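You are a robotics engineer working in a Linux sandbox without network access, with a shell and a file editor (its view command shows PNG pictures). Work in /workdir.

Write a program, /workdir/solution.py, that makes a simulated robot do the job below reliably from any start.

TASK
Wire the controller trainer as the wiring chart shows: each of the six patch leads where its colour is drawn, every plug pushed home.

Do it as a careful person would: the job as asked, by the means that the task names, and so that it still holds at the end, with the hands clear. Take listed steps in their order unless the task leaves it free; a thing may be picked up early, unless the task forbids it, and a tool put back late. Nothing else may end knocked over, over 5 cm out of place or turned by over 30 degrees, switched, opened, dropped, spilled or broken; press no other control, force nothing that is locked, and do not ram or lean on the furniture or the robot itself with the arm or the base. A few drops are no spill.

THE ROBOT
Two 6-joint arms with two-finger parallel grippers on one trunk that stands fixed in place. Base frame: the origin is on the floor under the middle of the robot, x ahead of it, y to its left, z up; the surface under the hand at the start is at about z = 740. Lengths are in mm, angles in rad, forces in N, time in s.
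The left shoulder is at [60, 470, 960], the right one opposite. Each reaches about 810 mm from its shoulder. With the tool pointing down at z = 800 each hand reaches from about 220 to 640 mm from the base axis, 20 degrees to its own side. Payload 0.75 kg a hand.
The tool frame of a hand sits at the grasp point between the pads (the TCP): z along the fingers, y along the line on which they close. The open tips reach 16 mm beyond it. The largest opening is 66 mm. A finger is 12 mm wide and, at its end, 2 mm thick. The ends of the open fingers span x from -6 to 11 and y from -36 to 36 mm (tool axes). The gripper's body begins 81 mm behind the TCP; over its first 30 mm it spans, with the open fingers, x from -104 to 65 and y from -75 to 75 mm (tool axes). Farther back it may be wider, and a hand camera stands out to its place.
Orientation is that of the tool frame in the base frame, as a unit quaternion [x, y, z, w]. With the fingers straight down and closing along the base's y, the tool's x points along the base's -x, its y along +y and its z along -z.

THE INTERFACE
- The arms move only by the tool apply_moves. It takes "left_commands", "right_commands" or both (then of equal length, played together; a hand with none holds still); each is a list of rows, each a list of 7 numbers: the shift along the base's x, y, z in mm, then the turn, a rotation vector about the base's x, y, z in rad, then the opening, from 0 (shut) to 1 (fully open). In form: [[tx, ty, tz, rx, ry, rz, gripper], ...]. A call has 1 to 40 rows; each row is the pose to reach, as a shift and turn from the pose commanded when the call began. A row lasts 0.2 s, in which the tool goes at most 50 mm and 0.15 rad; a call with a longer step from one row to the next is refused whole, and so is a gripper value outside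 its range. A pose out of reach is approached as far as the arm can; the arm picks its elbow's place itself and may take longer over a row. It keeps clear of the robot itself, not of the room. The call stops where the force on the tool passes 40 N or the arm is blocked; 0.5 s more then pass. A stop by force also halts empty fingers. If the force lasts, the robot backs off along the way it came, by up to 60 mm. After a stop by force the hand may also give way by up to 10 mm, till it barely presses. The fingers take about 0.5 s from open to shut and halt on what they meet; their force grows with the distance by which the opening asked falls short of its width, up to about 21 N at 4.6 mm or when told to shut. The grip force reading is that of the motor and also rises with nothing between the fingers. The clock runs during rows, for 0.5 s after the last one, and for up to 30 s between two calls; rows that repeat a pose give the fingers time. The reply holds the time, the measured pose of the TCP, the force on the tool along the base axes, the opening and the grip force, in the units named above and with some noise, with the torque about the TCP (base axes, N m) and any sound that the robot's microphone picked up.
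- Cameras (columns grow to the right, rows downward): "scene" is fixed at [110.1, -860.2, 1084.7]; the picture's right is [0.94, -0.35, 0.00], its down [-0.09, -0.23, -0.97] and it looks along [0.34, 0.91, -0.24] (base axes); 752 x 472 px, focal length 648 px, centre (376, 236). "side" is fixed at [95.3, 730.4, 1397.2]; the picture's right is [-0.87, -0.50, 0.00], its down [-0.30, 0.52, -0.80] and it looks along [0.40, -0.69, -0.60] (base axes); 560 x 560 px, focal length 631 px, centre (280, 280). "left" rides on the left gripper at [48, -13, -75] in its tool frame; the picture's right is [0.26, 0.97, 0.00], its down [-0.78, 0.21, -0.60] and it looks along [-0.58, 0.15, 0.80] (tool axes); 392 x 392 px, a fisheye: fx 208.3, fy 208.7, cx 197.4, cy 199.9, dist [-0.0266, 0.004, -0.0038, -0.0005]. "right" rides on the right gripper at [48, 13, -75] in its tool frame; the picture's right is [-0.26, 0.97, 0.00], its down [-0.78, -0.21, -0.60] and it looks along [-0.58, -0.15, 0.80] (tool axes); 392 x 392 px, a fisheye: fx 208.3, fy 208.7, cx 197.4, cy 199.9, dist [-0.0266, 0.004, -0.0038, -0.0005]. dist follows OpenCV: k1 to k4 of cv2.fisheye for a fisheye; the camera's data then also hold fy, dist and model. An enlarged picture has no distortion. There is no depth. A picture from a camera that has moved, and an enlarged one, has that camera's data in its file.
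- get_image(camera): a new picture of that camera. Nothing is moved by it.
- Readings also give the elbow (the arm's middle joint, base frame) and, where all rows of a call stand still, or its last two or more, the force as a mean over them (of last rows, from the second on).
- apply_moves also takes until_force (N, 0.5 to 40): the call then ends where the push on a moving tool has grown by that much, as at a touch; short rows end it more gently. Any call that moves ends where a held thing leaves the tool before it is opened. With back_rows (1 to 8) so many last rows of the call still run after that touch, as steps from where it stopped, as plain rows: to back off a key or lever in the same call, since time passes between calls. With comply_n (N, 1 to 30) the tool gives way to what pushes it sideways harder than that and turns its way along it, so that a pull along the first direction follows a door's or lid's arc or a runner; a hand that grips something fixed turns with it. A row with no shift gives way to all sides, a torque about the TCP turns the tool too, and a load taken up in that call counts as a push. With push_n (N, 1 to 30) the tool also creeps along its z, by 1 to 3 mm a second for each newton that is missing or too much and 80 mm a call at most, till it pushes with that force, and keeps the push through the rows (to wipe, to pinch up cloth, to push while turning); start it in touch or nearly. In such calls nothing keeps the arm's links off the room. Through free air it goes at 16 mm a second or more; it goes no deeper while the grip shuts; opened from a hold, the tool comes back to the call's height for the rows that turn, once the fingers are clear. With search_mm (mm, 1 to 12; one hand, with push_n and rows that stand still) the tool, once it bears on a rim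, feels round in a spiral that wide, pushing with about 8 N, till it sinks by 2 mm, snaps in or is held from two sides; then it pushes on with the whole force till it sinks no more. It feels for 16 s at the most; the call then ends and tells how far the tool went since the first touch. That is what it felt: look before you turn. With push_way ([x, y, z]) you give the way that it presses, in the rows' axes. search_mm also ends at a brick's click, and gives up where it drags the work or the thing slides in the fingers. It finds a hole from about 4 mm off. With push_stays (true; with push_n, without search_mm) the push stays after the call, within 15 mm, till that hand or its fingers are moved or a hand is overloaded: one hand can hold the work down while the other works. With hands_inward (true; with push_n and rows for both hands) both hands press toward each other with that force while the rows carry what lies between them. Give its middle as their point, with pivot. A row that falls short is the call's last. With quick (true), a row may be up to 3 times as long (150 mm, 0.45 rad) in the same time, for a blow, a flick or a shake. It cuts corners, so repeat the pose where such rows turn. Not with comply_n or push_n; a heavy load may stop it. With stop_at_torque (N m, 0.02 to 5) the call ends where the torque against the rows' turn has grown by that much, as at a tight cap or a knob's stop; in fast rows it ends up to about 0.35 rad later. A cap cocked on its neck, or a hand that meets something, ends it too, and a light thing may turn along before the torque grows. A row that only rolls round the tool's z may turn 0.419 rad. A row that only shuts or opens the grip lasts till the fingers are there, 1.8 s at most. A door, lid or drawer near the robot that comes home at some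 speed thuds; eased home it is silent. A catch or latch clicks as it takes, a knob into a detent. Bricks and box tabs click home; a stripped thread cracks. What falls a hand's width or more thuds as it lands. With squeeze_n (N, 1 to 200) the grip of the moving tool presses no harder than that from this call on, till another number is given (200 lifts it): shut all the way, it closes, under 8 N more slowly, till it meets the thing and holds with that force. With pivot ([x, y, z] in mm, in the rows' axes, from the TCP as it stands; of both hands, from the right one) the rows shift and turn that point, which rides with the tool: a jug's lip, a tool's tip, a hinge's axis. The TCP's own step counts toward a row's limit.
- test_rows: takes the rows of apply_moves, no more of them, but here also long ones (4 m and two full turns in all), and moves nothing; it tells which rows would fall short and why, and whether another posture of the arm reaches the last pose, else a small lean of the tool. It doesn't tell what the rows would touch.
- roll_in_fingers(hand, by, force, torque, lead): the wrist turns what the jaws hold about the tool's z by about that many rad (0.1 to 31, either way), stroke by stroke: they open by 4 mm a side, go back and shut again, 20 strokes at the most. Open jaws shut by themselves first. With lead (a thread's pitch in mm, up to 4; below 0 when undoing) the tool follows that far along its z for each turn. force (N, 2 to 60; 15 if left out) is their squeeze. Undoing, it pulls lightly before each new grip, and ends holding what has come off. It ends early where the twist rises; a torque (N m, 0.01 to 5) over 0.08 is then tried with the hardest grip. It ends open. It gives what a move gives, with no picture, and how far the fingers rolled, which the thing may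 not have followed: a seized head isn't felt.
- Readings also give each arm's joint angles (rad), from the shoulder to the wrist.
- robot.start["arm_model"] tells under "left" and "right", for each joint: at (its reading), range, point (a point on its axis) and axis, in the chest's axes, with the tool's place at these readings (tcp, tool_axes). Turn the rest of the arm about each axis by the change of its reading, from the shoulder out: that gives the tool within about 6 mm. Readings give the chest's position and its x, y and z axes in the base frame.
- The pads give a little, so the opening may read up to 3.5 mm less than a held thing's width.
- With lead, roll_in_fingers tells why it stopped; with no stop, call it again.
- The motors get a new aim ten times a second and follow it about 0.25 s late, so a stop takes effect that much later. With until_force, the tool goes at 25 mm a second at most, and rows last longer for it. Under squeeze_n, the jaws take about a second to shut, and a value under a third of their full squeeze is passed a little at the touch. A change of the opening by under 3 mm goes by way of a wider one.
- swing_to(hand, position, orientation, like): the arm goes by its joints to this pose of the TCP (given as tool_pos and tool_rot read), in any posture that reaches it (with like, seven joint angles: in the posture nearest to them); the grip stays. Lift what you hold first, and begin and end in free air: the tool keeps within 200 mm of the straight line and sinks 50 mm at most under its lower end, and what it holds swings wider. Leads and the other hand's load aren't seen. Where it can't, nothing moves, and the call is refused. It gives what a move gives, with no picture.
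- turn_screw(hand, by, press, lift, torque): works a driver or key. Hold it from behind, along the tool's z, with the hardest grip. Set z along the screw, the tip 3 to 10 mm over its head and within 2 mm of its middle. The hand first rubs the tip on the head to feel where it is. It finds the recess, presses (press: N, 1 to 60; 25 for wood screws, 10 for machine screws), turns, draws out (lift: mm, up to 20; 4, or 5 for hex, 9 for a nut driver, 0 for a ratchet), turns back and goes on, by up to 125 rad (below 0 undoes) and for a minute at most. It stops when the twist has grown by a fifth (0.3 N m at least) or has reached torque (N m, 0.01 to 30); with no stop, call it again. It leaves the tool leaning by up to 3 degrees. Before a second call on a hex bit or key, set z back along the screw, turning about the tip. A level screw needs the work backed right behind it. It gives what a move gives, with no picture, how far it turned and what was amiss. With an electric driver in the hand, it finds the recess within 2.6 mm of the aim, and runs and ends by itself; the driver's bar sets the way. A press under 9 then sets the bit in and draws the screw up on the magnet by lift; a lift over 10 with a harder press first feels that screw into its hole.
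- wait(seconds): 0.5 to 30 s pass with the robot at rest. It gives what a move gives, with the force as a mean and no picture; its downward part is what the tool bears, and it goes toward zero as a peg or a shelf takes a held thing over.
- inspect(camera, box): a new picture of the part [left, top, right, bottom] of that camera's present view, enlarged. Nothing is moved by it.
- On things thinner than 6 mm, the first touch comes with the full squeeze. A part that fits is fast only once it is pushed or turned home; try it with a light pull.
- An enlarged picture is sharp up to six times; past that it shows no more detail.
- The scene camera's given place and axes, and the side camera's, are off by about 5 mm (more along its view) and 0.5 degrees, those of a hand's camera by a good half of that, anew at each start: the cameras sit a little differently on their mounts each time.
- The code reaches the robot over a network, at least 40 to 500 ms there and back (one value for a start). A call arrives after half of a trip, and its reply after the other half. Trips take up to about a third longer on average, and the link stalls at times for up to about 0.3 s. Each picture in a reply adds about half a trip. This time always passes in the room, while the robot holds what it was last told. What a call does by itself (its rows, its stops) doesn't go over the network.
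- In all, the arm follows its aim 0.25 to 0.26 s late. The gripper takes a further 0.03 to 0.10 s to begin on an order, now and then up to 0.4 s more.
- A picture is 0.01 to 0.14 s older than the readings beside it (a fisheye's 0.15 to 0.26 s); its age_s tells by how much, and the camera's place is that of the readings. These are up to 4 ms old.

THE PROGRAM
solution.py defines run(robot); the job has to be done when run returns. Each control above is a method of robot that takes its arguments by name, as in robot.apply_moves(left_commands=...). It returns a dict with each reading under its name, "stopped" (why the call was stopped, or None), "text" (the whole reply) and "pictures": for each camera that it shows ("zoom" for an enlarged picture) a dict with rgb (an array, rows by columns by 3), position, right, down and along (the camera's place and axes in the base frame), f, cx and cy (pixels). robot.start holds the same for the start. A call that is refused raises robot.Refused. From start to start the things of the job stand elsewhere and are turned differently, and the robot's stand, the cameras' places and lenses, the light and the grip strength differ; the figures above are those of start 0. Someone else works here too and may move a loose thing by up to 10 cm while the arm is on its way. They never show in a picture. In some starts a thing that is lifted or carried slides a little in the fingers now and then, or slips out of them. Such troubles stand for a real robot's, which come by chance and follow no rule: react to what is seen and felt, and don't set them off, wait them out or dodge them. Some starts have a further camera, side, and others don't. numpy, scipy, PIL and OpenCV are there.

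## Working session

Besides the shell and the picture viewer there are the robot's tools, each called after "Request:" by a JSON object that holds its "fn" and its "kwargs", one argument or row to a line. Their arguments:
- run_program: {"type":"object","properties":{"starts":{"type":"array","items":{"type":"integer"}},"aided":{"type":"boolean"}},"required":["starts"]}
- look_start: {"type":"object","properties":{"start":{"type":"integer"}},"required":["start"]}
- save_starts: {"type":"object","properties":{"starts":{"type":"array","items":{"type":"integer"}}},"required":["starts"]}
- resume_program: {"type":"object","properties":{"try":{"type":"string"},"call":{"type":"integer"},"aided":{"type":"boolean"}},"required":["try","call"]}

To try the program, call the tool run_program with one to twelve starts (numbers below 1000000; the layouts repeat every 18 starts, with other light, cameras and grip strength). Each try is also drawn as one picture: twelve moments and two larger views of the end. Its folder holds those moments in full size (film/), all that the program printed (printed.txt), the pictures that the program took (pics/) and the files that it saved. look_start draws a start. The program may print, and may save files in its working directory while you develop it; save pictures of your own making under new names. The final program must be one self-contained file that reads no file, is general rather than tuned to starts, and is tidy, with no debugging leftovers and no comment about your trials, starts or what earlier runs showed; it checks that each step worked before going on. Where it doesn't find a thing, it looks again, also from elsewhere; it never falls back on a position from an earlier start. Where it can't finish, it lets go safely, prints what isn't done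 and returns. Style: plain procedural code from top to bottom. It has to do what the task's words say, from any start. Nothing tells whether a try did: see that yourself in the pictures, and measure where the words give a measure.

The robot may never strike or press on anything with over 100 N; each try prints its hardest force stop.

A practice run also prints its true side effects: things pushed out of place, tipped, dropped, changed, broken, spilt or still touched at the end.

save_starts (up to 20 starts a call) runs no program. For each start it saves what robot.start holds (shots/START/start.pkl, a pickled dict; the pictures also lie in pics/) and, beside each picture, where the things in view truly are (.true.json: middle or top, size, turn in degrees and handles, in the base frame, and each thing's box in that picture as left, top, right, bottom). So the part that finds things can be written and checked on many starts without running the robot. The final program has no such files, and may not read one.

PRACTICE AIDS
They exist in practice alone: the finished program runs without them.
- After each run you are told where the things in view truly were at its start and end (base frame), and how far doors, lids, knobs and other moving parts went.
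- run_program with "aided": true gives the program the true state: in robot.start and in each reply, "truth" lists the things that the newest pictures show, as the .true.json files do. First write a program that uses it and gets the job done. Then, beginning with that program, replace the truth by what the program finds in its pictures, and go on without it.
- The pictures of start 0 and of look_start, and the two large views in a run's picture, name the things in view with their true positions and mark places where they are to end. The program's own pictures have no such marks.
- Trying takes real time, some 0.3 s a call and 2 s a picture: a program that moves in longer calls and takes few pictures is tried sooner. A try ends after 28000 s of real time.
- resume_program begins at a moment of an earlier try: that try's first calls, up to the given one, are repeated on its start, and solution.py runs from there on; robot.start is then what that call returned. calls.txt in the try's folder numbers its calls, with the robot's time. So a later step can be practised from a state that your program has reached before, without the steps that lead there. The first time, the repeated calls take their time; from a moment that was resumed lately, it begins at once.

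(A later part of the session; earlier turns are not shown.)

```bash
cd /workdir; ls -R runs/003_start14; cut -c1-420 runs/003_start14/printed.txt | grep -v '^\(left_\|right_\|chest\)'; cat runs/003_start14/calls.txt | cut -c1-200
```

```text
runs/003_start14:
calls.txt
film
film.png
log.pkl
pics
printed.txt
solution.py

runs/003_start14/film:
00_0s.png
01_0s.png
02_0s.png
03_6s.png
04_6s.png
05_6s.png
06_6s.png
07_6s.png
08_6s.png
09_6s.png
10_6s.png
11_6s.png

runs/003_start14/pics:
000_left.json
000_left.png
000_right.json
000_right.png
000_scene.json
000_scene.png
000_side.json
000_side.png
001_zoom.json
001_zoom.png
002_zoom.json
002_zoom.png
003_zoom.json
003_zoom.png
004_zoom.json
004_zoom.png
005_zoom.json
005_zoom.png
006_zoom.json
006_zoom.png
007_left.json
007_left.png
011_zoom.json
011_zoom.png
012_zoom.json
012_zoom.png
015_zoom.json
015_zoom.png
/workdir/runs/003_start14 ['.link', 'solution.py', 'printed.txt', 'pics']
['Refused', 'start']
inspect real 1.15 sim None ['zoom'] None
3.15 times; it has an f, cx and cy of its own
{'position': array([ 642.4,   18. , 1803.7]), 'right': array([-0.0843,  0.9964,  0.    ]), 'down': array([ 0.9545,  0.0808, -0.287 ]), 'along': array([-0.2859, -0.0242, -0.9579]), 'f': 2040.3, 'cx': 552.2, 'cy': 50.3, 'age_s': 0.103, 'rgb': (472, 752, 3)}
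[{'name': 'red patch lead', 'centre': [491.0, -372.0, 744.0], 'corners': [[425.0, -385.0, 745.0], [459.0, -421.0, 742.0], [584.0, -340.0, 746.0], [542.0, -314.0, 746.0]], 'top_z': 747.0}, {'name': 'red plug', 'centre': [565.0, -301.0, 746.0], 'size': [12.0, 12.0, 57.0], 'yaw': -61.0, 'tilt': 90, 'foot_top_z': [740.0, 752.0]}, {'name': 'red plug', 'centre': [607.0, -327.0, 746.0], 'size': [12.0, 12.0, 57.0], 'yaw': -6
inspect real 0.9 sim None ['zoom'] None
[{'name': 'red patch lead', 'centre': [491.0, -372.0, 744.0], 'corners': [[425.0, -385.0, 745.0], [459.0, -421.0, 742.0], [584.0, -340.0, 746.0], [542.0, -314.0, 746.0]], 'top_z': 747.0}, {'name': 'red plug', 'centre': [565.0, -301.0, 746.0], 'size': [12.0, 12.0, 57.0], 'yaw': -61.0, 'tilt': 90, 'foot_top_z': [740.0, 752.0]}, {'name': 'red plug', 'centre': [607.0, -327.0, 746.0], 'size': [12.0, 12.0, 57.0], 'yaw': -6
inspect real 0.76 sim None ['zoom'] None
inspect real 0.74 sim None ['zoom'] None
{'position': array([ 303. ,   31.3, 1044.2]), 'right': array([-0.2542,  0.967 ,  0.0131]), 'down': array([0.7805, 0.1972, 0.5933]), 'along': array([ 0.5712,  0.1611, -0.8049]), 'f': 91.4, 'cx': 195.8, 'cy': 195.8, 'age_s': 0.178, 'rgb': (392, 392, 3)}
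inspect real 0.71 sim None ['zoom'] None
{'position': array([ 302.9,   31.3, 1044.2]), 'right': array([-0.2542,  0.967 ,  0.0129]), 'down': array([0.7806, 0.1973, 0.593 ]), 'along': array([ 0.5709,  0.1609, -0.8052]), 'f': 336.5, 'cx': 189.7, 'cy': 195.4, 'age_s': 0.192, 'rgb': (392, 392, 3)}
inspect real 0.64 sim None ['zoom'] None
{'position': array([ 302.9,   31.3, 1044.3]), 'right': array([-0.2543,  0.967 ,  0.0129]), 'down': array([0.7807, 0.1974, 0.5929]), 'along': array([ 0.5708,  0.1608, -0.8052]), 'f': 402.7, 'cx': 551.7, 'cy': 392.0, 'age_s': 0.182, 'rgb': (392, 392, 3)}
get_image real 0.85 sim None ['left'] None
taken
test_rows real 0.21 sim None [] None
every row is in reach
apply_moves real 1.82 sim 2.9 [] None
time_s: 2.9
left joints allow a turn about the tool's z of: [3.491, -2.443]
[{'name': 'red patch lead', 'centre': [491.0, -372.0, 744.0], 'corners': [[425.0, -385.0, 745.0], [459.0, -421.0, 742.0], [584.0, -340.0, 746.0], [542.0, -314.0, 746.0]], 'top_z': 747.0}, {'name': 'red plug', 'centre': [565.0, -301.0, 746.0], 'size': [12.0, 12.0, 57.0], 'yaw': -61.0, 'tilt': 90, 'foot_top_z': [740.0, 752.0]}, {'name': 'red plug', 'centre': [607.0, -327.0, 746.0], 'size': [12.0, 12.0, 57.0], 'yaw': -6
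wait real 1.03 sim 4.4 [] None
time_s: 4.4
inspect real 0.9 sim None ['zoom'] None
inspect real 0.8 sim None ['zoom'] None
apply_moves real 1.12 sim 5.9 [] None
time_s: 5.9
left joints allow a turn about the tool's z of: [3.491, -2.443]
inspect real 1.11 sim None ['zoom'] None
1 0.1 s inspect
2 0.2 s inspect
3 0.3 s inspect
4 0.3 s inspect
5 0.4 s inspect
6 0.5 s inspect
7 0.6 s get_image
8 0.7 s test_rows
9 2.9 s apply_moves
10 4.4 s wait
11 4.5 s inspect
12 4.5 s inspect
13 5.9 s apply_moves
14 6.0 s inspect
```

View /workdir/runs/003_start14/film.png

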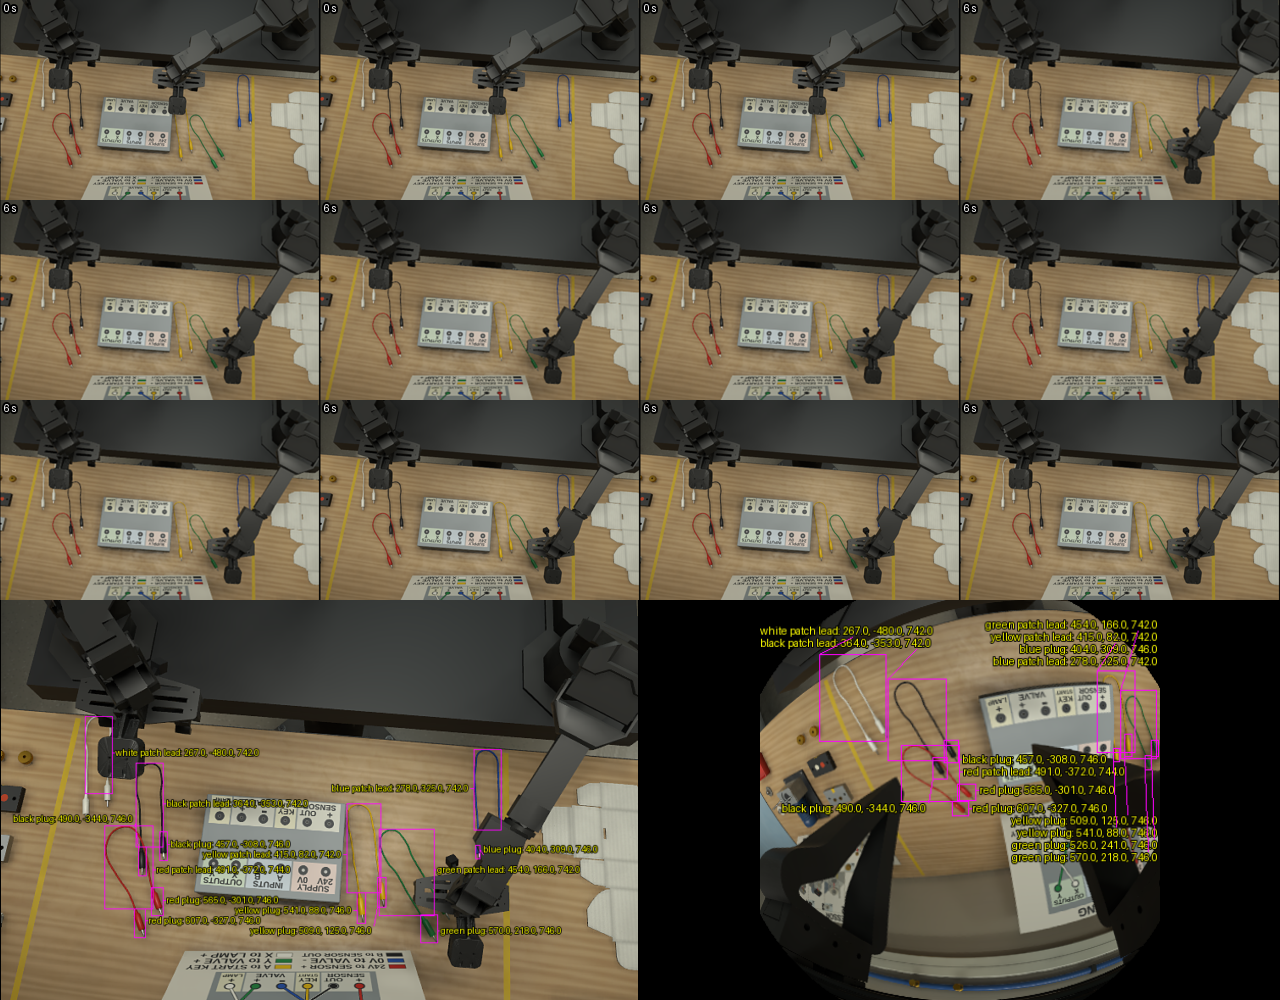

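```bash
cd /workdir/runs/003_start14/pics; python3 -c "
import cv2,numpy as np
a=[cv2.imread(f'{n:03d}_zoom.png') for n in (1,2,3,12)]
b=[cv2.imread(f'{n:03d}_zoom.png') for n in (5,6,11,15)]
top=np.vstack([np.hstack(a[:2]),np.hstack(a[2:])])
bot=np.hstack(b); top=np.pad(top,((0,0),(0,bot.shape[1]-top.shape[1]),(0,0)))
cv2.imwrite('/workdir/tmp/a.png',np.vstack([top,bot]))
"; cat 002_zoom.json 003_zoom.json
```

```text
{"position": [642.4, 18.0, 1803.7], "right": [-0.0843, 0.9964, 0.0], "down": [0.9545, 0.0808, -0.287], "along": [-0.2859, -0.0242, -0.9579], "f": 2448.4, "cx": 1257.7, "cy": 173.7, "age_s": 0.093}{"position": [642.4, 18.0, 1803.7], "right": [-0.0843, 0.9964, 0.0], "down": [0.9545, 0.0808, -0.287], "along": [-0.2859, -0.0242, -0.9579], "f": 3825.6, "cx": -473.6, "cy": -554.6, "age_s": 0.093}
```

View /workdir/tmp/a.png

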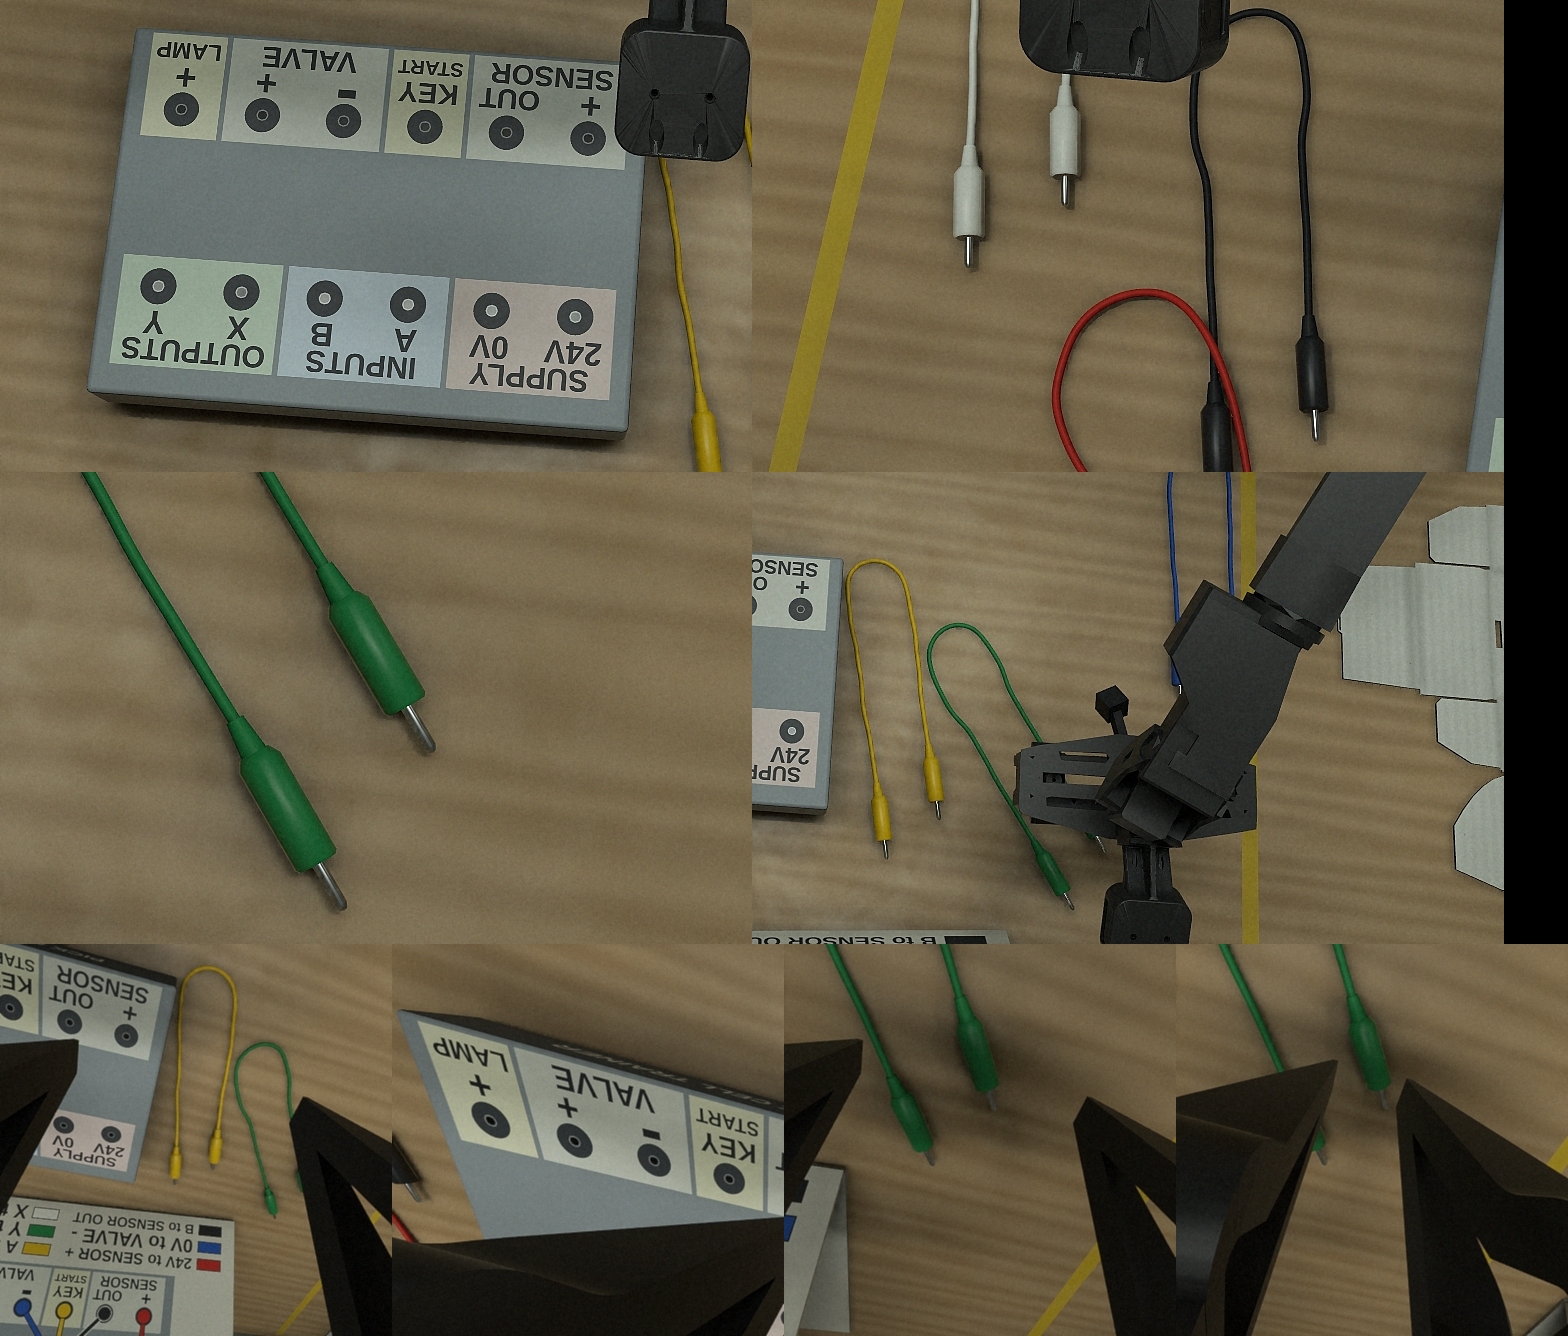

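```bash
cd /workdir; cat > tmp/geo.py <<'E'
import numpy as np, cv2, json, pickle
def cam_R(c): return np.array([c['right'],c['down'],c['along']],float)
def project(c,P):
    q=(np.asarray(P,float)-np.array(c['position']))@cam_R(c).T
    if c.get('model')=='fisheye':
        r=np.hypot(q[...,0],q[...,1]); th=np.arctan2(r,q[...,2]); k=c['dist']
        td=th*(1+k[0]*th**2+k[1]*th**4+k[2]*th**6+k[3]*th**8); s=td/np.maximum(r,1e-9)
        return np.stack([c['cx']+c['f']*q[...,0]*s,c['cy']+c['fy']*q[...,1]*s],-1)
    return np.stack([c['cx']+c['f']*q[...,0]/q[...,2],c['cy']+c['f']*q[...,1]/q[...,2]],-1)
def rays(c,uv):
    uv=np.asarray(uv,float)
    x=(uv[...,0]-c['cx'])/c['f']; y=(uv[...,1]-c['cy'])/c.get('fy',c['f'])
    if c.get('model')=='fisheye':
        td=np.hypot(x,y); th=td.copy(); k=c['dist']
        for _ in range(10): th=td/(1+k[0]*th**2+k[1]*th**4+k[2]*th**6+k[3]*th**8)
        s=np.sin(th)/np.maximum(td,1e-9); d=np.stack([x*s,y*s,np.cos(th)],-1)
    else: d=np.stack([x,y,np.ones_like(x)],-1)
    d=d@cam_R(c); return d/np.linalg.norm(d,axis=-1,keepdims=True)
def on_plane(c,uv,z):
    d=rays(c,uv); p=np.array(c['position']); return p+d*((z-p[2])/d[...,2])[...,None]
def ortho(c,z,x0,x1,y0,y1,res):
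    X,Y=np.meshgrid(np.arange(x1,x0,-res),np.arange(y1,y0,-res),indexing='ij')
    uv=project(c,np.stack([X,Y,np.full_like(X,z,dtype=float)],-1)).astype(np.float32)
    return cv2.remap(c['rgb'],uv[...,0]-0.5,uv[...,1]-0.5,cv2.INTER_LINEAR)
def loadpic(path):
    c=json.load(open(path+'.json')); c['rgb']=cv2.imread(path+'.png')[...,::-1].copy(); return c
def load(s): return pickle.load(open(f'/workdir/shots/{s}/start.pkl','rb'))
E
cat > tmp/t1.py <<'E'
from geo import *
ims=[]
for s in range(18):
    d=load(s); 
    c=max((d['pictures'][k] for k in ('scene','side')),key=lambda c:-c['along'][2]*c['f']/np.linalg.norm(c['position']-[480,0,770])*(0.1 if c['position'][2]>2100 else 1))
    im=ortho(c,772,150,850,-650,650,2.5)[...,::-1].copy()
    for x in range(200,851,100): cv2.line(im,(0,int((850-x)/2.5)),(8,int((850-x)/2.5)),(0,255,255),1)
    cv2.drawMarker(im,(260,int((850-500)/2.5)),(0,0,255),0,10)
    cv2.putText(im,str(s),(15,25),0,0.8,(0,255,255),2); ims.append(im)
cv2.imwrite('a.png',np.vstack([np.hstack(ims[i:i+3]) for i in range(0,18,3)]))
c=loadpic('/workdir/runs/003_start14/pics/001_zoom')
uv=np.array([[180,109],[262,115],[343,121],[425,127],[506,133],[588,139],[158,286],[241,292],[324,298],[408,305],[491,311],[575,317],[135,30],[88,390],[627,431]])+.5
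for z in (770,780): 
    P=on_plane(c,uv,z); print(P.round(1)); print(np.linalg.norm(P[5]-P[0])/5,np.linalg.norm(P[11]-P[6])/5,np.linalg.norm(P[6]-P[0]),np.linalg.norm(P[13]-P[12]),np.linalg.norm(P[14]-P[13]))
E
cd tmp; python3 t1.py
```

```text
[[ 382.6 -199.6  770. ]
 [ 382.2 -156.3  770. ]
 [ 381.9 -113.7  770. ]
 [ 381.5  -70.6  770. ]
 [ 381.1  -28.1  770. ]
 [ 380.7   14.9  770. ]
 [ 476.4 -198.   770. ]
 [ 475.9 -155.3  770. ]
 [ 475.4 -112.7  770. ]
 [ 475.4  -69.7  770. ]
 [ 474.9  -27.2  770. ]
 [ 474.3   15.7  770. ]
 [ 341.6 -229.3  770. ]
 [ 531.8 -225.8  770. ]
 [ 529.3   46.3  770. ]]
42.89149684062756 42.73894895757365 93.84938352723776 190.27027109721138 272.05809217369915
[[ 385.1 -197.5  780. ]
 [ 384.7 -154.6  780. ]
 [ 384.4 -112.4  780. ]
 [ 384.   -69.7  780. ]
 [ 383.6  -27.6  780. ]
 [ 383.2   14.9  780. ]
 [ 478.  -195.9  780. ]
 [ 477.5 -153.7  780. ]
 [ 477.  -111.5  780. ]
 [ 477.   -68.8  780. ]
 [ 476.5  -26.8  780. ]
 [ 476.    15.7  780. ]
 [ 344.5 -226.9  780. ]
 [ 532.9 -223.4  780. ]
 [ 530.4   46.   780. ]]
42.47656507279717 42.325492935927386 92.94148584389414 188.42959903474443 269.42620582201397
```

View /workdir/tmp/a.png

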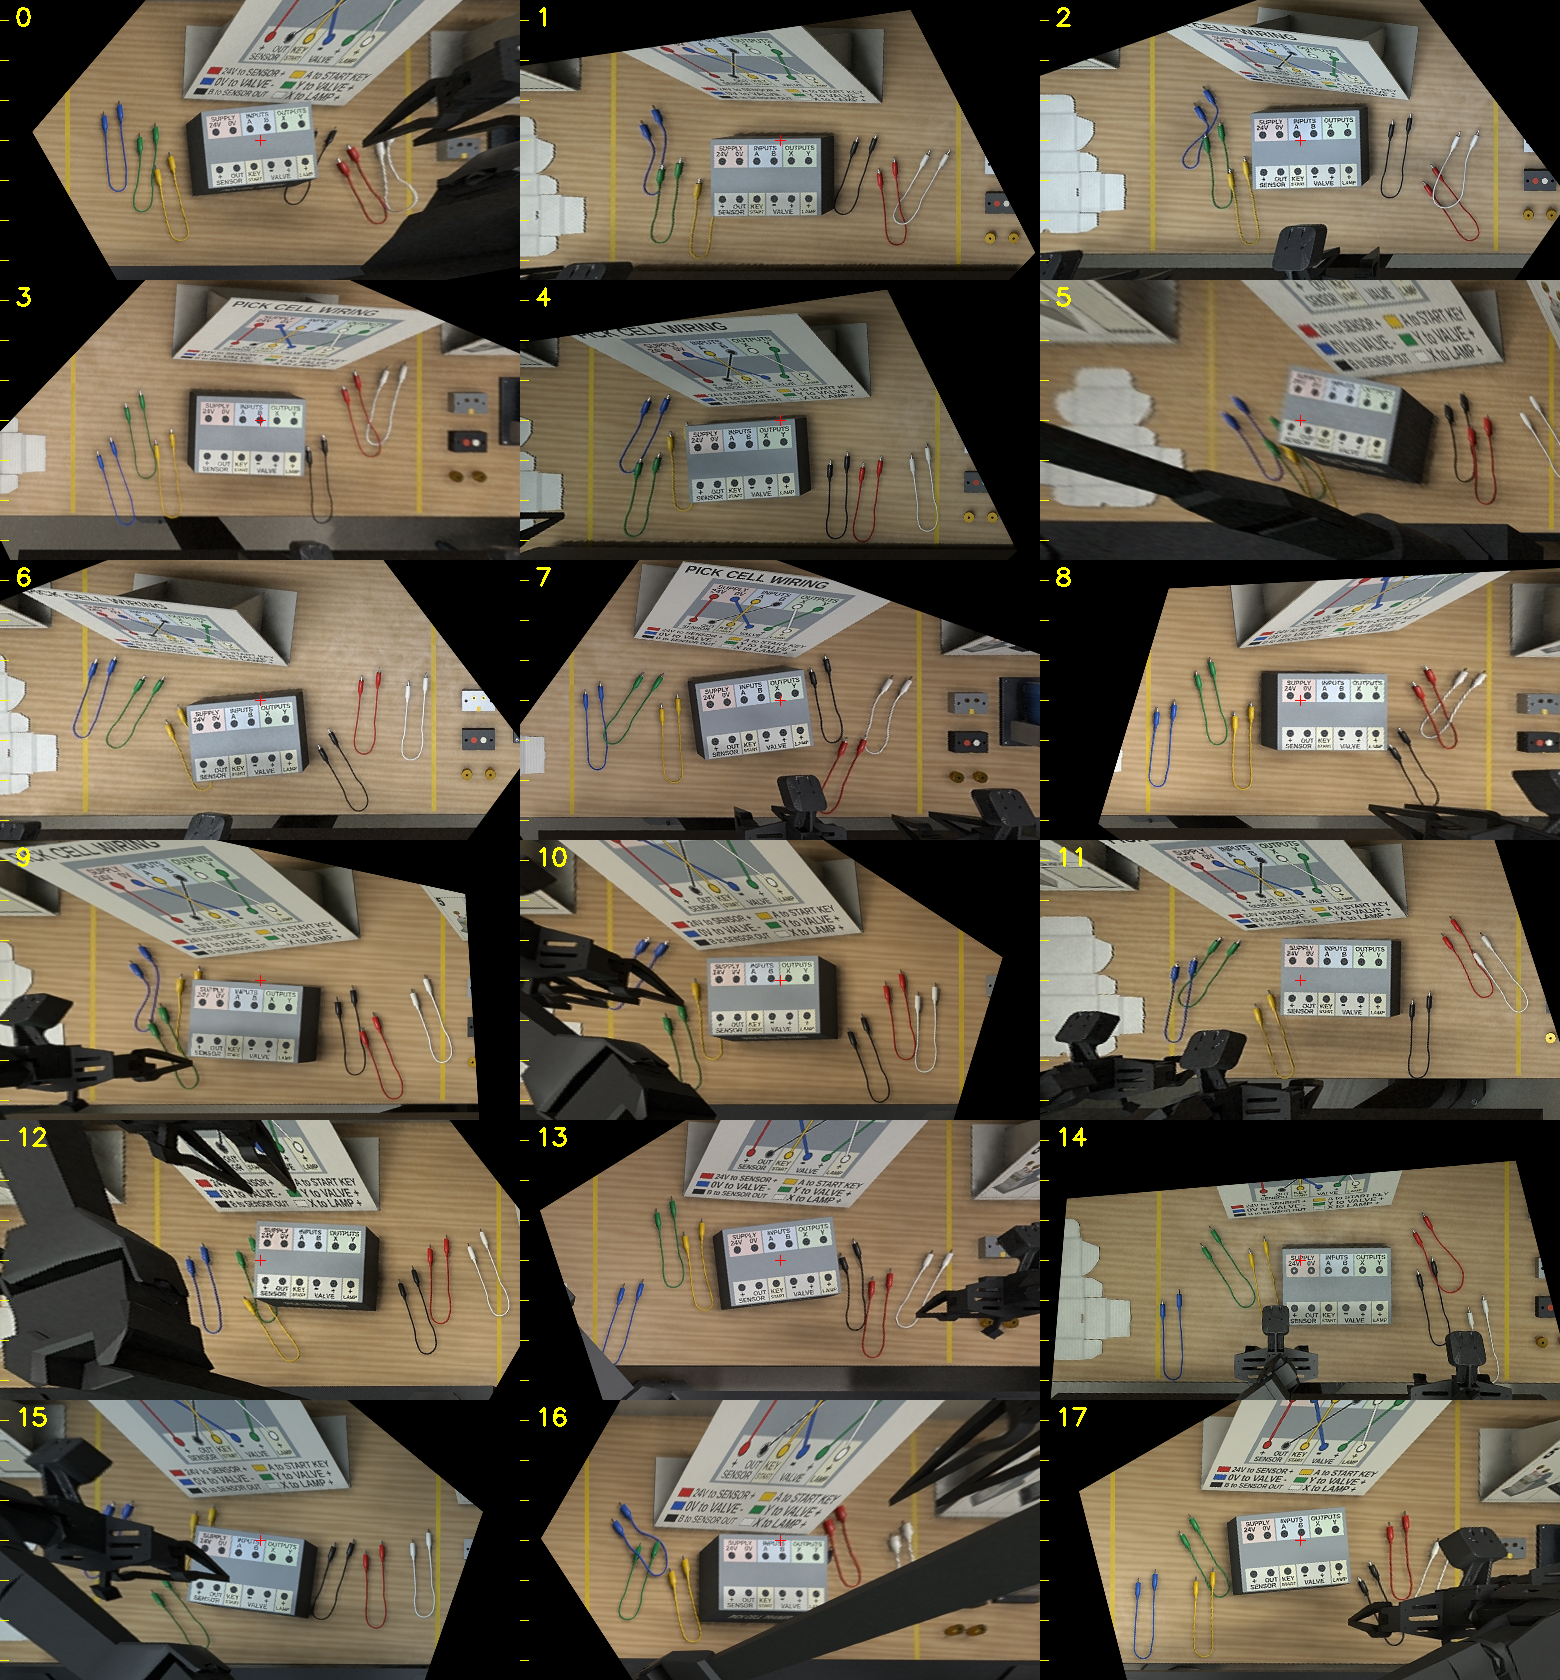

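```bash
cd /workdir; cat > tmp/kin.py <<'E'
import numpy as np
from scipy.spatial.transform import Rotation as Rot
def rot(v): return Rot.from_rotvec(v).as_matrix()
def rotvec(R): return Rot.from_matrix(R).as_rotvec()
def fk(model,q):
    R=np.eye(3); t=np.zeros(3); pts=[]; axs=[]
    for p,a,d in zip(model['point'],model['axis'],np.array(q)-model['at']):
        p=np.array(p); a=np.array(a)
        pts.append(R@p+t); axs.append(R@a)
        Rj=rot(a*d); t=R@(p-Rj@p)+t; R=R@Rj
    return R@model['tcp']+t+[0,0,960], R@np.array(model['tool_axes']).T, np.array(pts)+[0,0,960], np.array(axs)
E
cd tmp; python3 -c "
from kin import *; from geo import *
np.set_printoptions(precision=3,suppress=True)
for s in (0,14):
  d=load(s)
  for h in ('left','right'):
    p,R,pts,axs=fk(d['arm_model'][h],np.zeros(7)); print(h,p,'\n',R,'\n',np.hstack([pts,axs]))
for s in range(18):
  d=load(s)
  for h in ('left','right'):
    c=d['pictures'][h]; R=Rot.from_quat(d[h+'_tool_rot']).as_matrix(); print(s,h,R.T@(c['position']-d[h+'_tool_pos']), R.T@c['along'], c['f'],c['cx'],c['cy'],c['dist'],c['rgb'].shape)
"
```

```text
left [ 119.543  470.018 1759.754] 
 [[ 1.     0.001 -0.001]
 [-0.001  1.    -0.   ]
 [ 0.001  0.     1.   ]] 
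 [[  60.     470.     912.       0.       0.      -1.   ]
 [  60.     470.     960.       0.       1.       0.   ]
 [  60.     470.     960.       0.       0.       0.   ]
 [ 119.554  470.032 1259.976    0.       1.      -0.   ]
 [ 119.511  469.988 1460.045    0.       0.      -1.   ]
 [ 119.536  469.998 1560.037    0.       1.       0.   ]
 [ 119.535  469.967 1664.745   -0.       0.      -1.   ]]
right [ 119.503 -470.    1759.714] 
 [[ 1.    -0.001 -0.001]
 [ 0.001  1.     0.   ]
 [ 0.001 -0.     1.   ]] 
 [[  60.    -470.     911.9      0.       0.       1.   ]
 [  60.    -470.     960.      -0.       1.       0.   ]
 [  60.    -470.     960.       0.       0.       0.   ]
 [ 119.53  -470.047 1259.967   -0.       1.      -0.   ]
 [ 119.436 -469.985 1459.968   -0.       0.       1.   ]
 [ 119.49  -469.993 1559.998    0.       1.      -0.   ]
 [ 119.537 -470.034 1664.707   -0.       0.       1.   ]]
left [ 119.523  469.952 1759.724] 
 [[ 1.     0.001 -0.001]
 [-0.001  1.    -0.   ]
 [ 0.001  0.     1.   ]] 
 [[  60.     470.     911.9      0.       0.      -1.   ]
 [  60.     470.     960.      -0.       1.       0.   ]
 [  60.     470.     960.       0.       0.       0.   ]
 [ 119.566  470.006 1259.966   -0.       1.       0.   ]
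 [ 119.592  469.951 1460.001   -0.       0.      -1.   ]
 [ 119.555  469.992 1560.005   -0.       1.      -0.   ]
 [ 119.616  469.994 1664.716   -0.       0.      -1.   ]]
right [ 119.65  -470.059 1759.62 ] 
 [[ 1.    -0.001 -0.   ]
 [ 0.001  1.    -0.   ]
 [ 0.    -0.     1.   ]] 
 [[  60.    -470.     912.       0.       0.       1.   ]
 [  60.    -470.     960.      -0.       1.       0.   ]
 [  60.    -470.     960.       0.       0.       0.   ]
 [ 119.618 -469.987 1259.983   -0.       1.       0.   ]
 [ 119.617 -469.975 1459.929    0.      -0.       1.   ]
 [ 119.666 -470.04  1559.904   -0.       1.       0.   ]
 [ 119.65  -470.024 1664.612    0.      -0.       1.   ]]
0 left [ 48.213 -13.104 -73.828] [-0.578  0.154  0.802] 208.3 197.4 199.9 [-0.027  0.004 -0.004 -0.001] (392, 392, 3)
0 right [ 47.725  12.145 -74.94 ] [-0.576 -0.153  0.803] 208.3 197.4 199.9 [-0.027  0.004 -0.004 -0.001] (392, 392, 3)
1 left [ 48.493 -13.007 -74.021] [-0.576  0.152  0.803] 208.3 197.4 199.9 [-0.027  0.004 -0.004 -0.001] (392, 392, 3)
1 right [ 48.025  12.096 -74.912] [-0.577 -0.154  0.802] 208.3 197.4 199.9 [-0.027  0.004 -0.004 -0.001] (392, 392, 3)
2 left [ 47.764 -13.056 -73.754] [-0.576  0.152  0.803] 208.3 197.4 199.9 [-0.027  0.004 -0.004 -0.001] (392, 392, 3)
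2 right [ 46.924  12.593 -74.837] [-0.576 -0.152  0.803] 208.3 197.4 199.9 [-0.027  0.004 -0.004 -0.001] (392, 392, 3)
3 left [ 48.197 -12.706 -74.212] [-0.576  0.154  0.803] 208.3 197.4 199.9 [-0.027  0.004 -0.004 -0.001] (392, 392, 3)
3 right [ 48.7    12.5   -74.915] [-0.577 -0.153  0.803] 208.3 197.4 199.9 [-0.027  0.004 -0.004 -0.001] (392, 392, 3)
4 left [ 48.169 -12.901 -74.222] [-0.576  0.154  0.802] 208.3 197.4 199.9 [-0.027  0.004 -0.004 -0.001] (392, 392, 3)
4 right [ 47.772  13.495 -74.83 ] [-0.577 -0.155  0.802] 208.3 197.4 199.9 [-0.027  0.004 -0.004 -0.001] (392, 392, 3)
5 left [ 48.166 -12.46  -73.898] [-0.575  0.154  0.803] 208.3 197.4 199.9 [-0.027  0.004 -0.004 -0.001] (392, 392, 3)
5 right [ 49.177  12.301 -75.156] [-0.577 -0.151  0.803] 208.3 197.4 199.9 [-0.027  0.004 -0.004 -0.001] (392, 392, 3)
6 left [ 48.192 -12.96  -73.85 ] [-0.577  0.152  0.802] 208.3 197.4 199.9 [-0.027  0.004 -0.004 -0.001] (392, 392, 3)
6 right [ 48.651  12.199 -75.009] [-0.578 -0.155  0.802] 208.3 197.4 199.9 [-0.027  0.004 -0.004 -0.001] (392, 392, 3)
7 left [ 47.892 -12.708 -73.823] [-0.577  0.149  0.803] 208.3 197.4 199.9 [-0.027  0.004 -0.004 -0.001] (392, 392, 3)
7 right [ 47.576  12.094 -74.972] [-0.577 -0.155  0.802] 208.3 197.4 199.9 [-0.027  0.004 -0.004 -0.001] (392, 392, 3)
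8 left [ 48.092 -12.76  -73.849] [-0.577  0.153  0.802] 208.3 197.4 199.9 [-0.027  0.004 -0.004 -0.001] (392, 392, 3)
8 right [ 47.726  13.343 -75.107] [-0.576 -0.153  0.803] 208.3 197.4 199.9 [-0.027  0.004 -0.004 -0.001] (392, 392, 3)
9 left [ 48.265 -12.956 -73.849] [-0.576  0.154  0.803] 208.3 197.4 199.9 [-0.027  0.004 -0.004 -0.001] (392, 392, 3)
9 right [ 47.673  13.295 -74.829] [-0.578 -0.154  0.802] 208.3 197.4 199.9 [-0.027  0.004 -0.004 -0.001] (392, 392, 3)
10 left [ 48.296 -12.906 -74.376] [-0.577  0.152  0.802] 208.3 197.4 199.9 [-0.027  0.004 -0.004 -0.001] (392, 392, 3)
10 right [ 48.2    12.    -74.906] [-0.578 -0.154  0.801] 208.3 197.4 199.9 [-0.027  0.004 -0.004 -0.001] (392, 392, 3)
11 left [ 48.267 -12.803 -74.021] [-0.578  0.154  0.802] 208.3 197.4 199.9 [-0.027  0.004 -0.004 -0.001] (392, 392, 3)
11 right [ 48.772  13.447 -74.794] [-0.577 -0.153  0.802] 208.3 197.4 199.9 [-0.027  0.004 -0.004 -0.001] (392, 392, 3)
12 left [ 47.916 -12.664 -73.598] [-0.579  0.152  0.801] 208.3 197.4 199.9 [-0.027  0.004 -0.004 -0.001] (392, 392, 3)
12 right [ 47.727  13.342 -75.207] [-0.577 -0.153  0.802] 208.3 197.4 199.9 [-0.027  0.004 -0.004 -0.001] (392, 392, 3)
13 left [ 48.249 -12.599 -74.105] [-0.577  0.154  0.802] 208.3 197.4 199.9 [-0.027  0.004 -0.004 -0.001] (392, 392, 3)
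13 right [ 48.925  12.646 -75.037] [-0.575 -0.152  0.804] 208.3 197.4 199.9 [-0.027  0.004 -0.004 -0.001] (392, 392, 3)
14 left [ 48.564 -12.811 -73.672] [-0.578  0.153  0.801] 208.3 197.4 199.9 [-0.027  0.004 -0.004 -0.001] (392, 392, 3)
14 right [ 49.076  12.197 -74.909] [-0.576 -0.152  0.803] 208.3 197.4 199.9 [-0.027  0.004 -0.004 -0.001] (392, 392, 3)
15 left [ 48.094 -13.164 -73.544] [-0.575  0.152  0.804] 208.3 197.4 199.9 [-0.027  0.004 -0.004 -0.001] (392, 392, 3)
15 right [ 48.055  11.739 -75.189] [-0.575 -0.153  0.804] 208.3 197.4 199.9 [-0.027  0.004 -0.004 -0.001] (392, 392, 3)
16 left [ 48.815 -13.061 -73.542] [-0.576  0.153  0.803] 208.3 197.4 199.9 [-0.027  0.004 -0.004 -0.001] (392, 392, 3)
16 right [ 48.251  11.749 -75.033] [-0.577 -0.155  0.802] 208.3 197.4 199.9 [-0.027  0.004 -0.004 -0.001] (392, 392, 3)
17 left [ 48.518 -12.657 -73.84 ] [-0.577  0.153  0.802] 208.3 197.4 199.9 [-0.027  0.004 -0.004 -0.001] (392, 392, 3)
17 right [ 48.723  12.848 -74.841] [-0.576 -0.153  0.803] 208.3 197.4 199.9 [-0.027  0.004 -0.004 -0.001] (392, 392, 3)
```

```bash
cd /workdir; cat > tmp/lib.py <<'E'
import numpy as np, time, pickle, cv2
from scipy.spatial.transform import Rotation as Rot
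from geo import *
np.set_printoptions(precision=2,suppress=True,linewidth=160)
def rot(v): return Rot.from_rotvec(v).as_matrix()
def rotvec(R): return Rot.from_matrix(R).as_rotvec()
def Rz(a): return rot([0,0,a])
def Ry(a): return rot([0,a,0])
def unit(v): v=np.asarray(v,float); return v/np.linalg.norm(v)
SG={'left':-1,'right':1}
LO=np.array([-3.054,-1.815,0.035,-3.054,-1.832,-3.054]); HI=np.array([3.054,1.221,3.106,3.054,2.199,3.054])
def fk(h,q):
    s=SG[h]; R=Rz(s*q[0])@Ry(q[1]); e=np.array([60,-470*s,960])+R@[59.55,0,300]
    R=R@Ry(q[2]); w=e+R@[0,0,300]; R=R@Rz(s*q[3])@Ry(q[4])@Rz(s*q[5])
    return w+199.7*R[:,2],R
def ik(h,P,R):
    s=SG[h]; w=P-199.7*R[:,2]-[60,-470*s,960]; az=np.arctan2(w[1],w[0]); d=np.linalg.norm(w); L1=305.85
    if d>604: return []
    q2=np.arctan2(np.hypot(w[0],w[1]),w[2])-np.arccos((L1**2+d*d-300**2)/(2*L1*d))-0.196
    q3=np.pi-np.arccos((L1**2+300**2-d*d)/(2*L1*300))+0.196
    a,b,c=Rot.from_matrix((Rz(az)@Ry(q2+q3)).T@R).as_euler('ZYZ')
    out=[]
    for a,b,c in ((a,b,c),(a+np.pi,-b,c+np.pi)):
        q=np.array([s*az,q2,q3,(s*a+np.pi)%(2*np.pi)-np.pi,b,(s*c+np.pi)%(2*np.pi)-np.pi])
        if np.all(q>LO) and np.all(q<HI): out.append(q)
    return out
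def toolR(az,tilt,flip=False):
    R=Rz(az)@Ry(np.pi-tilt)
    return R@Rz(np.pi) if flip else R
class Bot:
    def __init__(s,robot):
        s.r=robot; s.last=robot.start; s.log=[]; s.truth=robot.start.get('truth'); s.n=0
        if 'left_tool_pos' not in s.last: s.call('wait',seconds=0.5)
        s.g={h:min(1,s.last[h+'_gripper_width']/66) for h in SG}
    def call(s,name,**kw):
        r=getattr(s.r,name)(**kw); s.n+=1
        if 'left_tool_pos' in r: s.last=r
        if r.get('truth'): s.truth=r['truth']
        s.log.append((name,kw,{k:v for k,v in r.items()}))
        if r.get('stopped'): print('  stopped:',r['stopped'])
        return r
    def pose(s,h): return np.array(s.last[h+'_tool_pos']),Rot.from_quat(s.last[h+'_tool_rot']).as_matrix()
    def q(s,h): return np.array(s.last[h+'_joint angles'])[[0,1,3,4,5,6]]
    def play(s,h,poses,g=None,**kw):
        if g is not None: s.g[h]=g
        P0,R0=s.pose(h)
        for i in range(0,len(poses),40):
            rows=[[*(P-P0),*rotvec(R@R0.T),s.g[h]] for P,R in poses[i:i+40]]
            r=s.call('apply_moves',**{h+'_commands':[[float(x) for x in row] for row in rows]},**kw)
            if r.get('stopped'): break
            P0,R0=poses[min(i+39,len(poses)-1)]
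        return r
    def line(s,h,P,R=None,g=None,step=30,hold=1,**kw):
        P0,R0=s.pose(h); R=R0 if R is None else R; v=rotvec(R@R0.T); P=np.asarray(P,float)
        n=int(max(np.linalg.norm(P-P0)/step,np.linalg.norm(v)/0.12))+1
        return s.play(h,[(P0+(P-P0)*i/n,rot(v*i/n)@R0) for i in range(1,n+1)]+[(P,R)]*hold,g,**kw)
    def joint(s,h,q1,g=None,**kw):
        q0=s.q(h); Pm,Rm=s.pose(h); n=2
        while True:
            ps=[(Pm,Rm)]+[fk(h,q0+(q1-q0)*i/n) for i in range(1,n+1)]
            if all(np.linalg.norm(a[0]-b[0])<35 and np.linalg.norm(rotvec(a[1]@b[1].T))<0.14 for a,b in zip(ps,ps[1:])): break
            n+=1
        return s.play(h,ps[1:]+ps[-1:],g,**kw)
    def goto(s,h,P,R,g=None):
        qs=ik(h,np.asarray(P,float),R); q=min(qs,key=lambda q:np.abs(q-s.q(h)).sum())
        r=s.joint(h,q,g); print('goto',h,'q',q,'got',s.q(h),'err',s.pose(h)[0]-P,np.degrees(rotvec(s.pose(h)[1]@R.T))); return r
    def settle(s,h,P,R,n=3):
        for i in range(n):
            e=s.pose(h)[0]-P; a=np.degrees(rotvec(s.pose(h)[1]@R.T)); print('  err',e,a)
            if np.linalg.norm(e)<0.7: break
            s.line(h,P,R)
    def grip(s,h,g,**kw): return s.play(h,[s.pose(h)]*3,g,**kw)
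    def zoom(s,cam,box): return s.call('inspect',camera=cam,box=[int(b) for b in box])['pictures']['zoom']
    def img(s,cam): return s.call('get_image',camera=cam)['pictures'][cam]
    def watch(s,c,cam,P,half):
        uv=project(c,P); k=half*c['f']/np.linalg.norm(np.array(c['position'])-P); H,W=c['rgb'].shape[:2]
        return s.zoom(cam,[max(0,uv[0]-k*W/H),max(0,uv[1]-k),min(W,uv[0]+k*W/H),min(H,uv[1]+k)])
    def plugs(s,col): return [t for t in s.truth if t['name']==col+' plug']
    def show(s,h,tag=''):
        l=s.last; print(tag,'#',s.n,'t',l['time_s'],'pos',l[h+'_tool_pos'],'F',l[h+'_ft_force'],'w',l[h+'_gripper_width'],l[h+'_finger_force'],[x for x in l['text'].split('\n') if not x.startswith(('left_','right_','chest','time_s','left joints','right joints'))])
    def save(s): pickle.dump(s.log,open('log.pkl','wb'))
E
cat > tmp/sheet.py <<'E'
import sys,glob,cv2,numpy as np,os
# usage: sheet.py run [first last] [height] [cols]
run=sorted(glob.glob(f'/workdir/runs/{int(sys.argv[1]):03d}_*'))[0]
a,b=(int(sys.argv[2]),int(sys.argv[3])) if len(sys.argv)>3 else (1,99999)
H=int(sys.argv[4]) if len(sys.argv)>4 else 392
fs=[f for f in sorted(glob.glob(run+'/pics/*.png'),key=lambda f:int(os.path.basename(f).split('_')[0])) if a<=int(os.path.basename(f).split('_')[0])<=b]
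rows=[[]];W=1570
for f in fs:
    im=cv2.imread(f); im=cv2.resize(im,(im.shape[1]*H//im.shape[0],H),interpolation=cv2.INTER_AREA)
    cv2.putText(im,os.path.basename(f)[:-4],(3,14),0,0.5,(0,255,255),1)
    if sum(i.shape[1] for i in rows[-1])+im.shape[1]>W: rows.append([])
    rows[-1].append(im)
rows=[np.hstack(r) for r in rows]; w=max(r.shape[1] for r in rows)
cv2.imwrite('/workdir/tmp/a.png',np.vstack([np.pad(r,((0,0),(0,w-r.shape[1]),(0,0))) for r in rows])); print(len(fs))
E
cat > solution.py <<'E'
import sys; sys.path.insert(0,'/workdir/tmp')
from lib import *
def run(robot):
    b=Bot(robot); h='left'; C=robot.start['pictures']
    t=b.plugs('yellow')[0]; print(b.plugs('yellow'))
    t=max(b.plugs('yellow'),key=lambda t:t['centre'][0])
    c=np.array(t['centre']); az=np.radians(t['yaw']+90)
    R=toolR(az,np.radians(40),True)
    G=np.array([-2,0,12.])
    P=c-R@G
    print(ik(h,P,R),ik(h,P+[0,0,100],R))
    b.goto(h,P+[0,0,130],R,g=0.5)
    b.img(h); b.zoom(h,[100,100,300,300])
    b.line(h,P+[0,0,25],R); b.settle(h,P+[0,0,25],R)
    b.zoom(h,[130,100,270,240]); b.watch(C['scene'],'scene',c+[-40,0,40],110); b.watch(C['side'],'side',c+[-40,0,40],130)
    b.show(h)
    b.line(h,P+[0,0,-15],R,step=3,until_force=4); b.show(h,'touch')
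    b.zoom(h,[130,100,270,240]); b.watch(C['scene'],'scene',c+[-40,0,40],110)
    b.save()
E
```

```text
(no output)
```

Request:
{"fn": "run_program", "kwargs": {
  "starts": [2],
  "aided": true
}}

```text
start 2: the program ran to its end; ended at 16 s after 13 calls; force stops 0; side effects: none; picture: runs/004_start2/film.png
truly, at the start (base frame, mm): red patch lead middle [294.0, -388.0, 742.0]; red plug middle [363.0, -311.0, 746.0], turned -54.0 degrees; red plug middle [407.0, -332.0, 746.0], turned -54.0 degrees; blue patch lead middle [490.0, 286.0, 742.0]; blue plug middle [566.0, 285.0, 746.0], turned -58.0 degrees; blue plug middle [609.0, 261.0, 746.0], turned -58.0 degrees; black patch lead middle [415.0, -220.0, 742.0]; black plug middle [518.0, -214.0, 746.0], turned -99.0 degrees; black plug middle [535.0, -260.0, 746.0], turned -99.0 degrees; yellow patch lead middle [296.0, 166.0, 742.0]; yellow plug middle [392.0, 204.0, 746.0], turned -81.0 degrees; yellow plug middle [423.0, 165.0, 746.0], turned -81.0 degrees; green patch lead middle [389.0, 233.0, 742.0]; green plug middle [485.0, 267.0, 746.0], turned -80.0 degrees; green plug middle [517.0, 229.0, 746.0], turned -80.0 degrees; white patch lead middle [386.0, -370.0, 747.0]
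truly, at the end (base frame, mm): red patch lead middle [294.0, -388.0, 742.0]; red plug middle [363.0, -311.0, 746.0], turned -54.0 degrees; red plug middle [407.0, -332.0, 746.0], turned -54.0 degrees; blue patch lead middle [490.0, 286.0, 742.0]; blue plug middle [566.0, 285.0, 746.0], turned -58.0 degrees; blue plug middle [609.0, 261.0, 746.0], turned -58.0 degrees; black patch lead middle [415.0, -220.0, 742.0]; black plug middle [518.0, -214.0, 746.0], turned -99.0 degrees; black plug middle [535.0, -260.0, 746.0], turned -99.0 degrees; yellow patch lead middle [296.0, 166.0, 742.0]; yellow plug middle [392.0, 204.0, 746.0], turned -81.0 degrees; yellow plug middle [423.0, 165.0, 746.0], turned -81.0 degrees; green patch lead middle [389.0, 233.0, 742.0]; green plug middle [485.0, 267.0, 746.0], turned -80.0 degrees; green plug middle [517.0, 229.0, 746.0], turned -80.0 degrees; white patch lead middle [386.0, -370.0, 747.0]
[{'name': 'yellow plug', 'centre': [392.0, 204.0, 746.0], 'size': [12.0, 12.0, 57.0], 'yaw': -81.0, 'tilt': 90, 'foot_top_z': [740.0, 752.0]}, {'name': 'yellow plug', 'centre': [423.0, 165.0, 746.0], 'size': [12.0, 12.0, 57.0], 'yaw': -81.0, 'tilt': 90, 'foot_top_z': [740.0, 752.0]}]
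[array([ 0.96,  0.67,  1.89, -1.25,  0.65, -0.96]), array([ 0.96,  0.67,  1.89,  1.89, -0.65,  2.18])] [array([ 0.96,  0.42,  1.89, -0.99,  0.76, -1.31]), array([ 0.96,  0.42,  1.89,  2.15, -0.76,  1.83])]
goto left q [ 0.96  0.35  1.86 -0.92  0.81 -1.41] got [ 0.95  0.36  1.84 -0.87  0.85 -1.46] err [-0.99  2.37 -0.48] [1.25 1.77 1.27]
  err [ 1.21 -1.13  7.92] [-0.38 -0.9  -0.37]
  err [-1.99  1.47 -1.38] [ 0.14  0.23 -0.03]
  err [-2.19  0.77 -2.18] [ 0.36  0.65 -0.07]
 # 10 t 11.5 pos [416.9, 163.5, 781.0] F [-1.1, 1.4, 1.5] w 33.0 0.1 []
  stopped: stopped in row 12 (left hand): the force on the tool changed by as much as was asked; the commanded pose now lies on the row's line, as far along as the tool got
touch # 11 t 15.7 pos [417.1, 165.2, 755.5] F [-1.2, 1.6, 4.4] w 33.0 0.2 ["stopped in row 12 (left hand): the force on the tool changed by as much as was asked; the commanded pose now lies on the row's line, as far along as the tool got"]
```

```bash
cd /workdir; python3 tmp/sheet.py 4
```

```text
7
```

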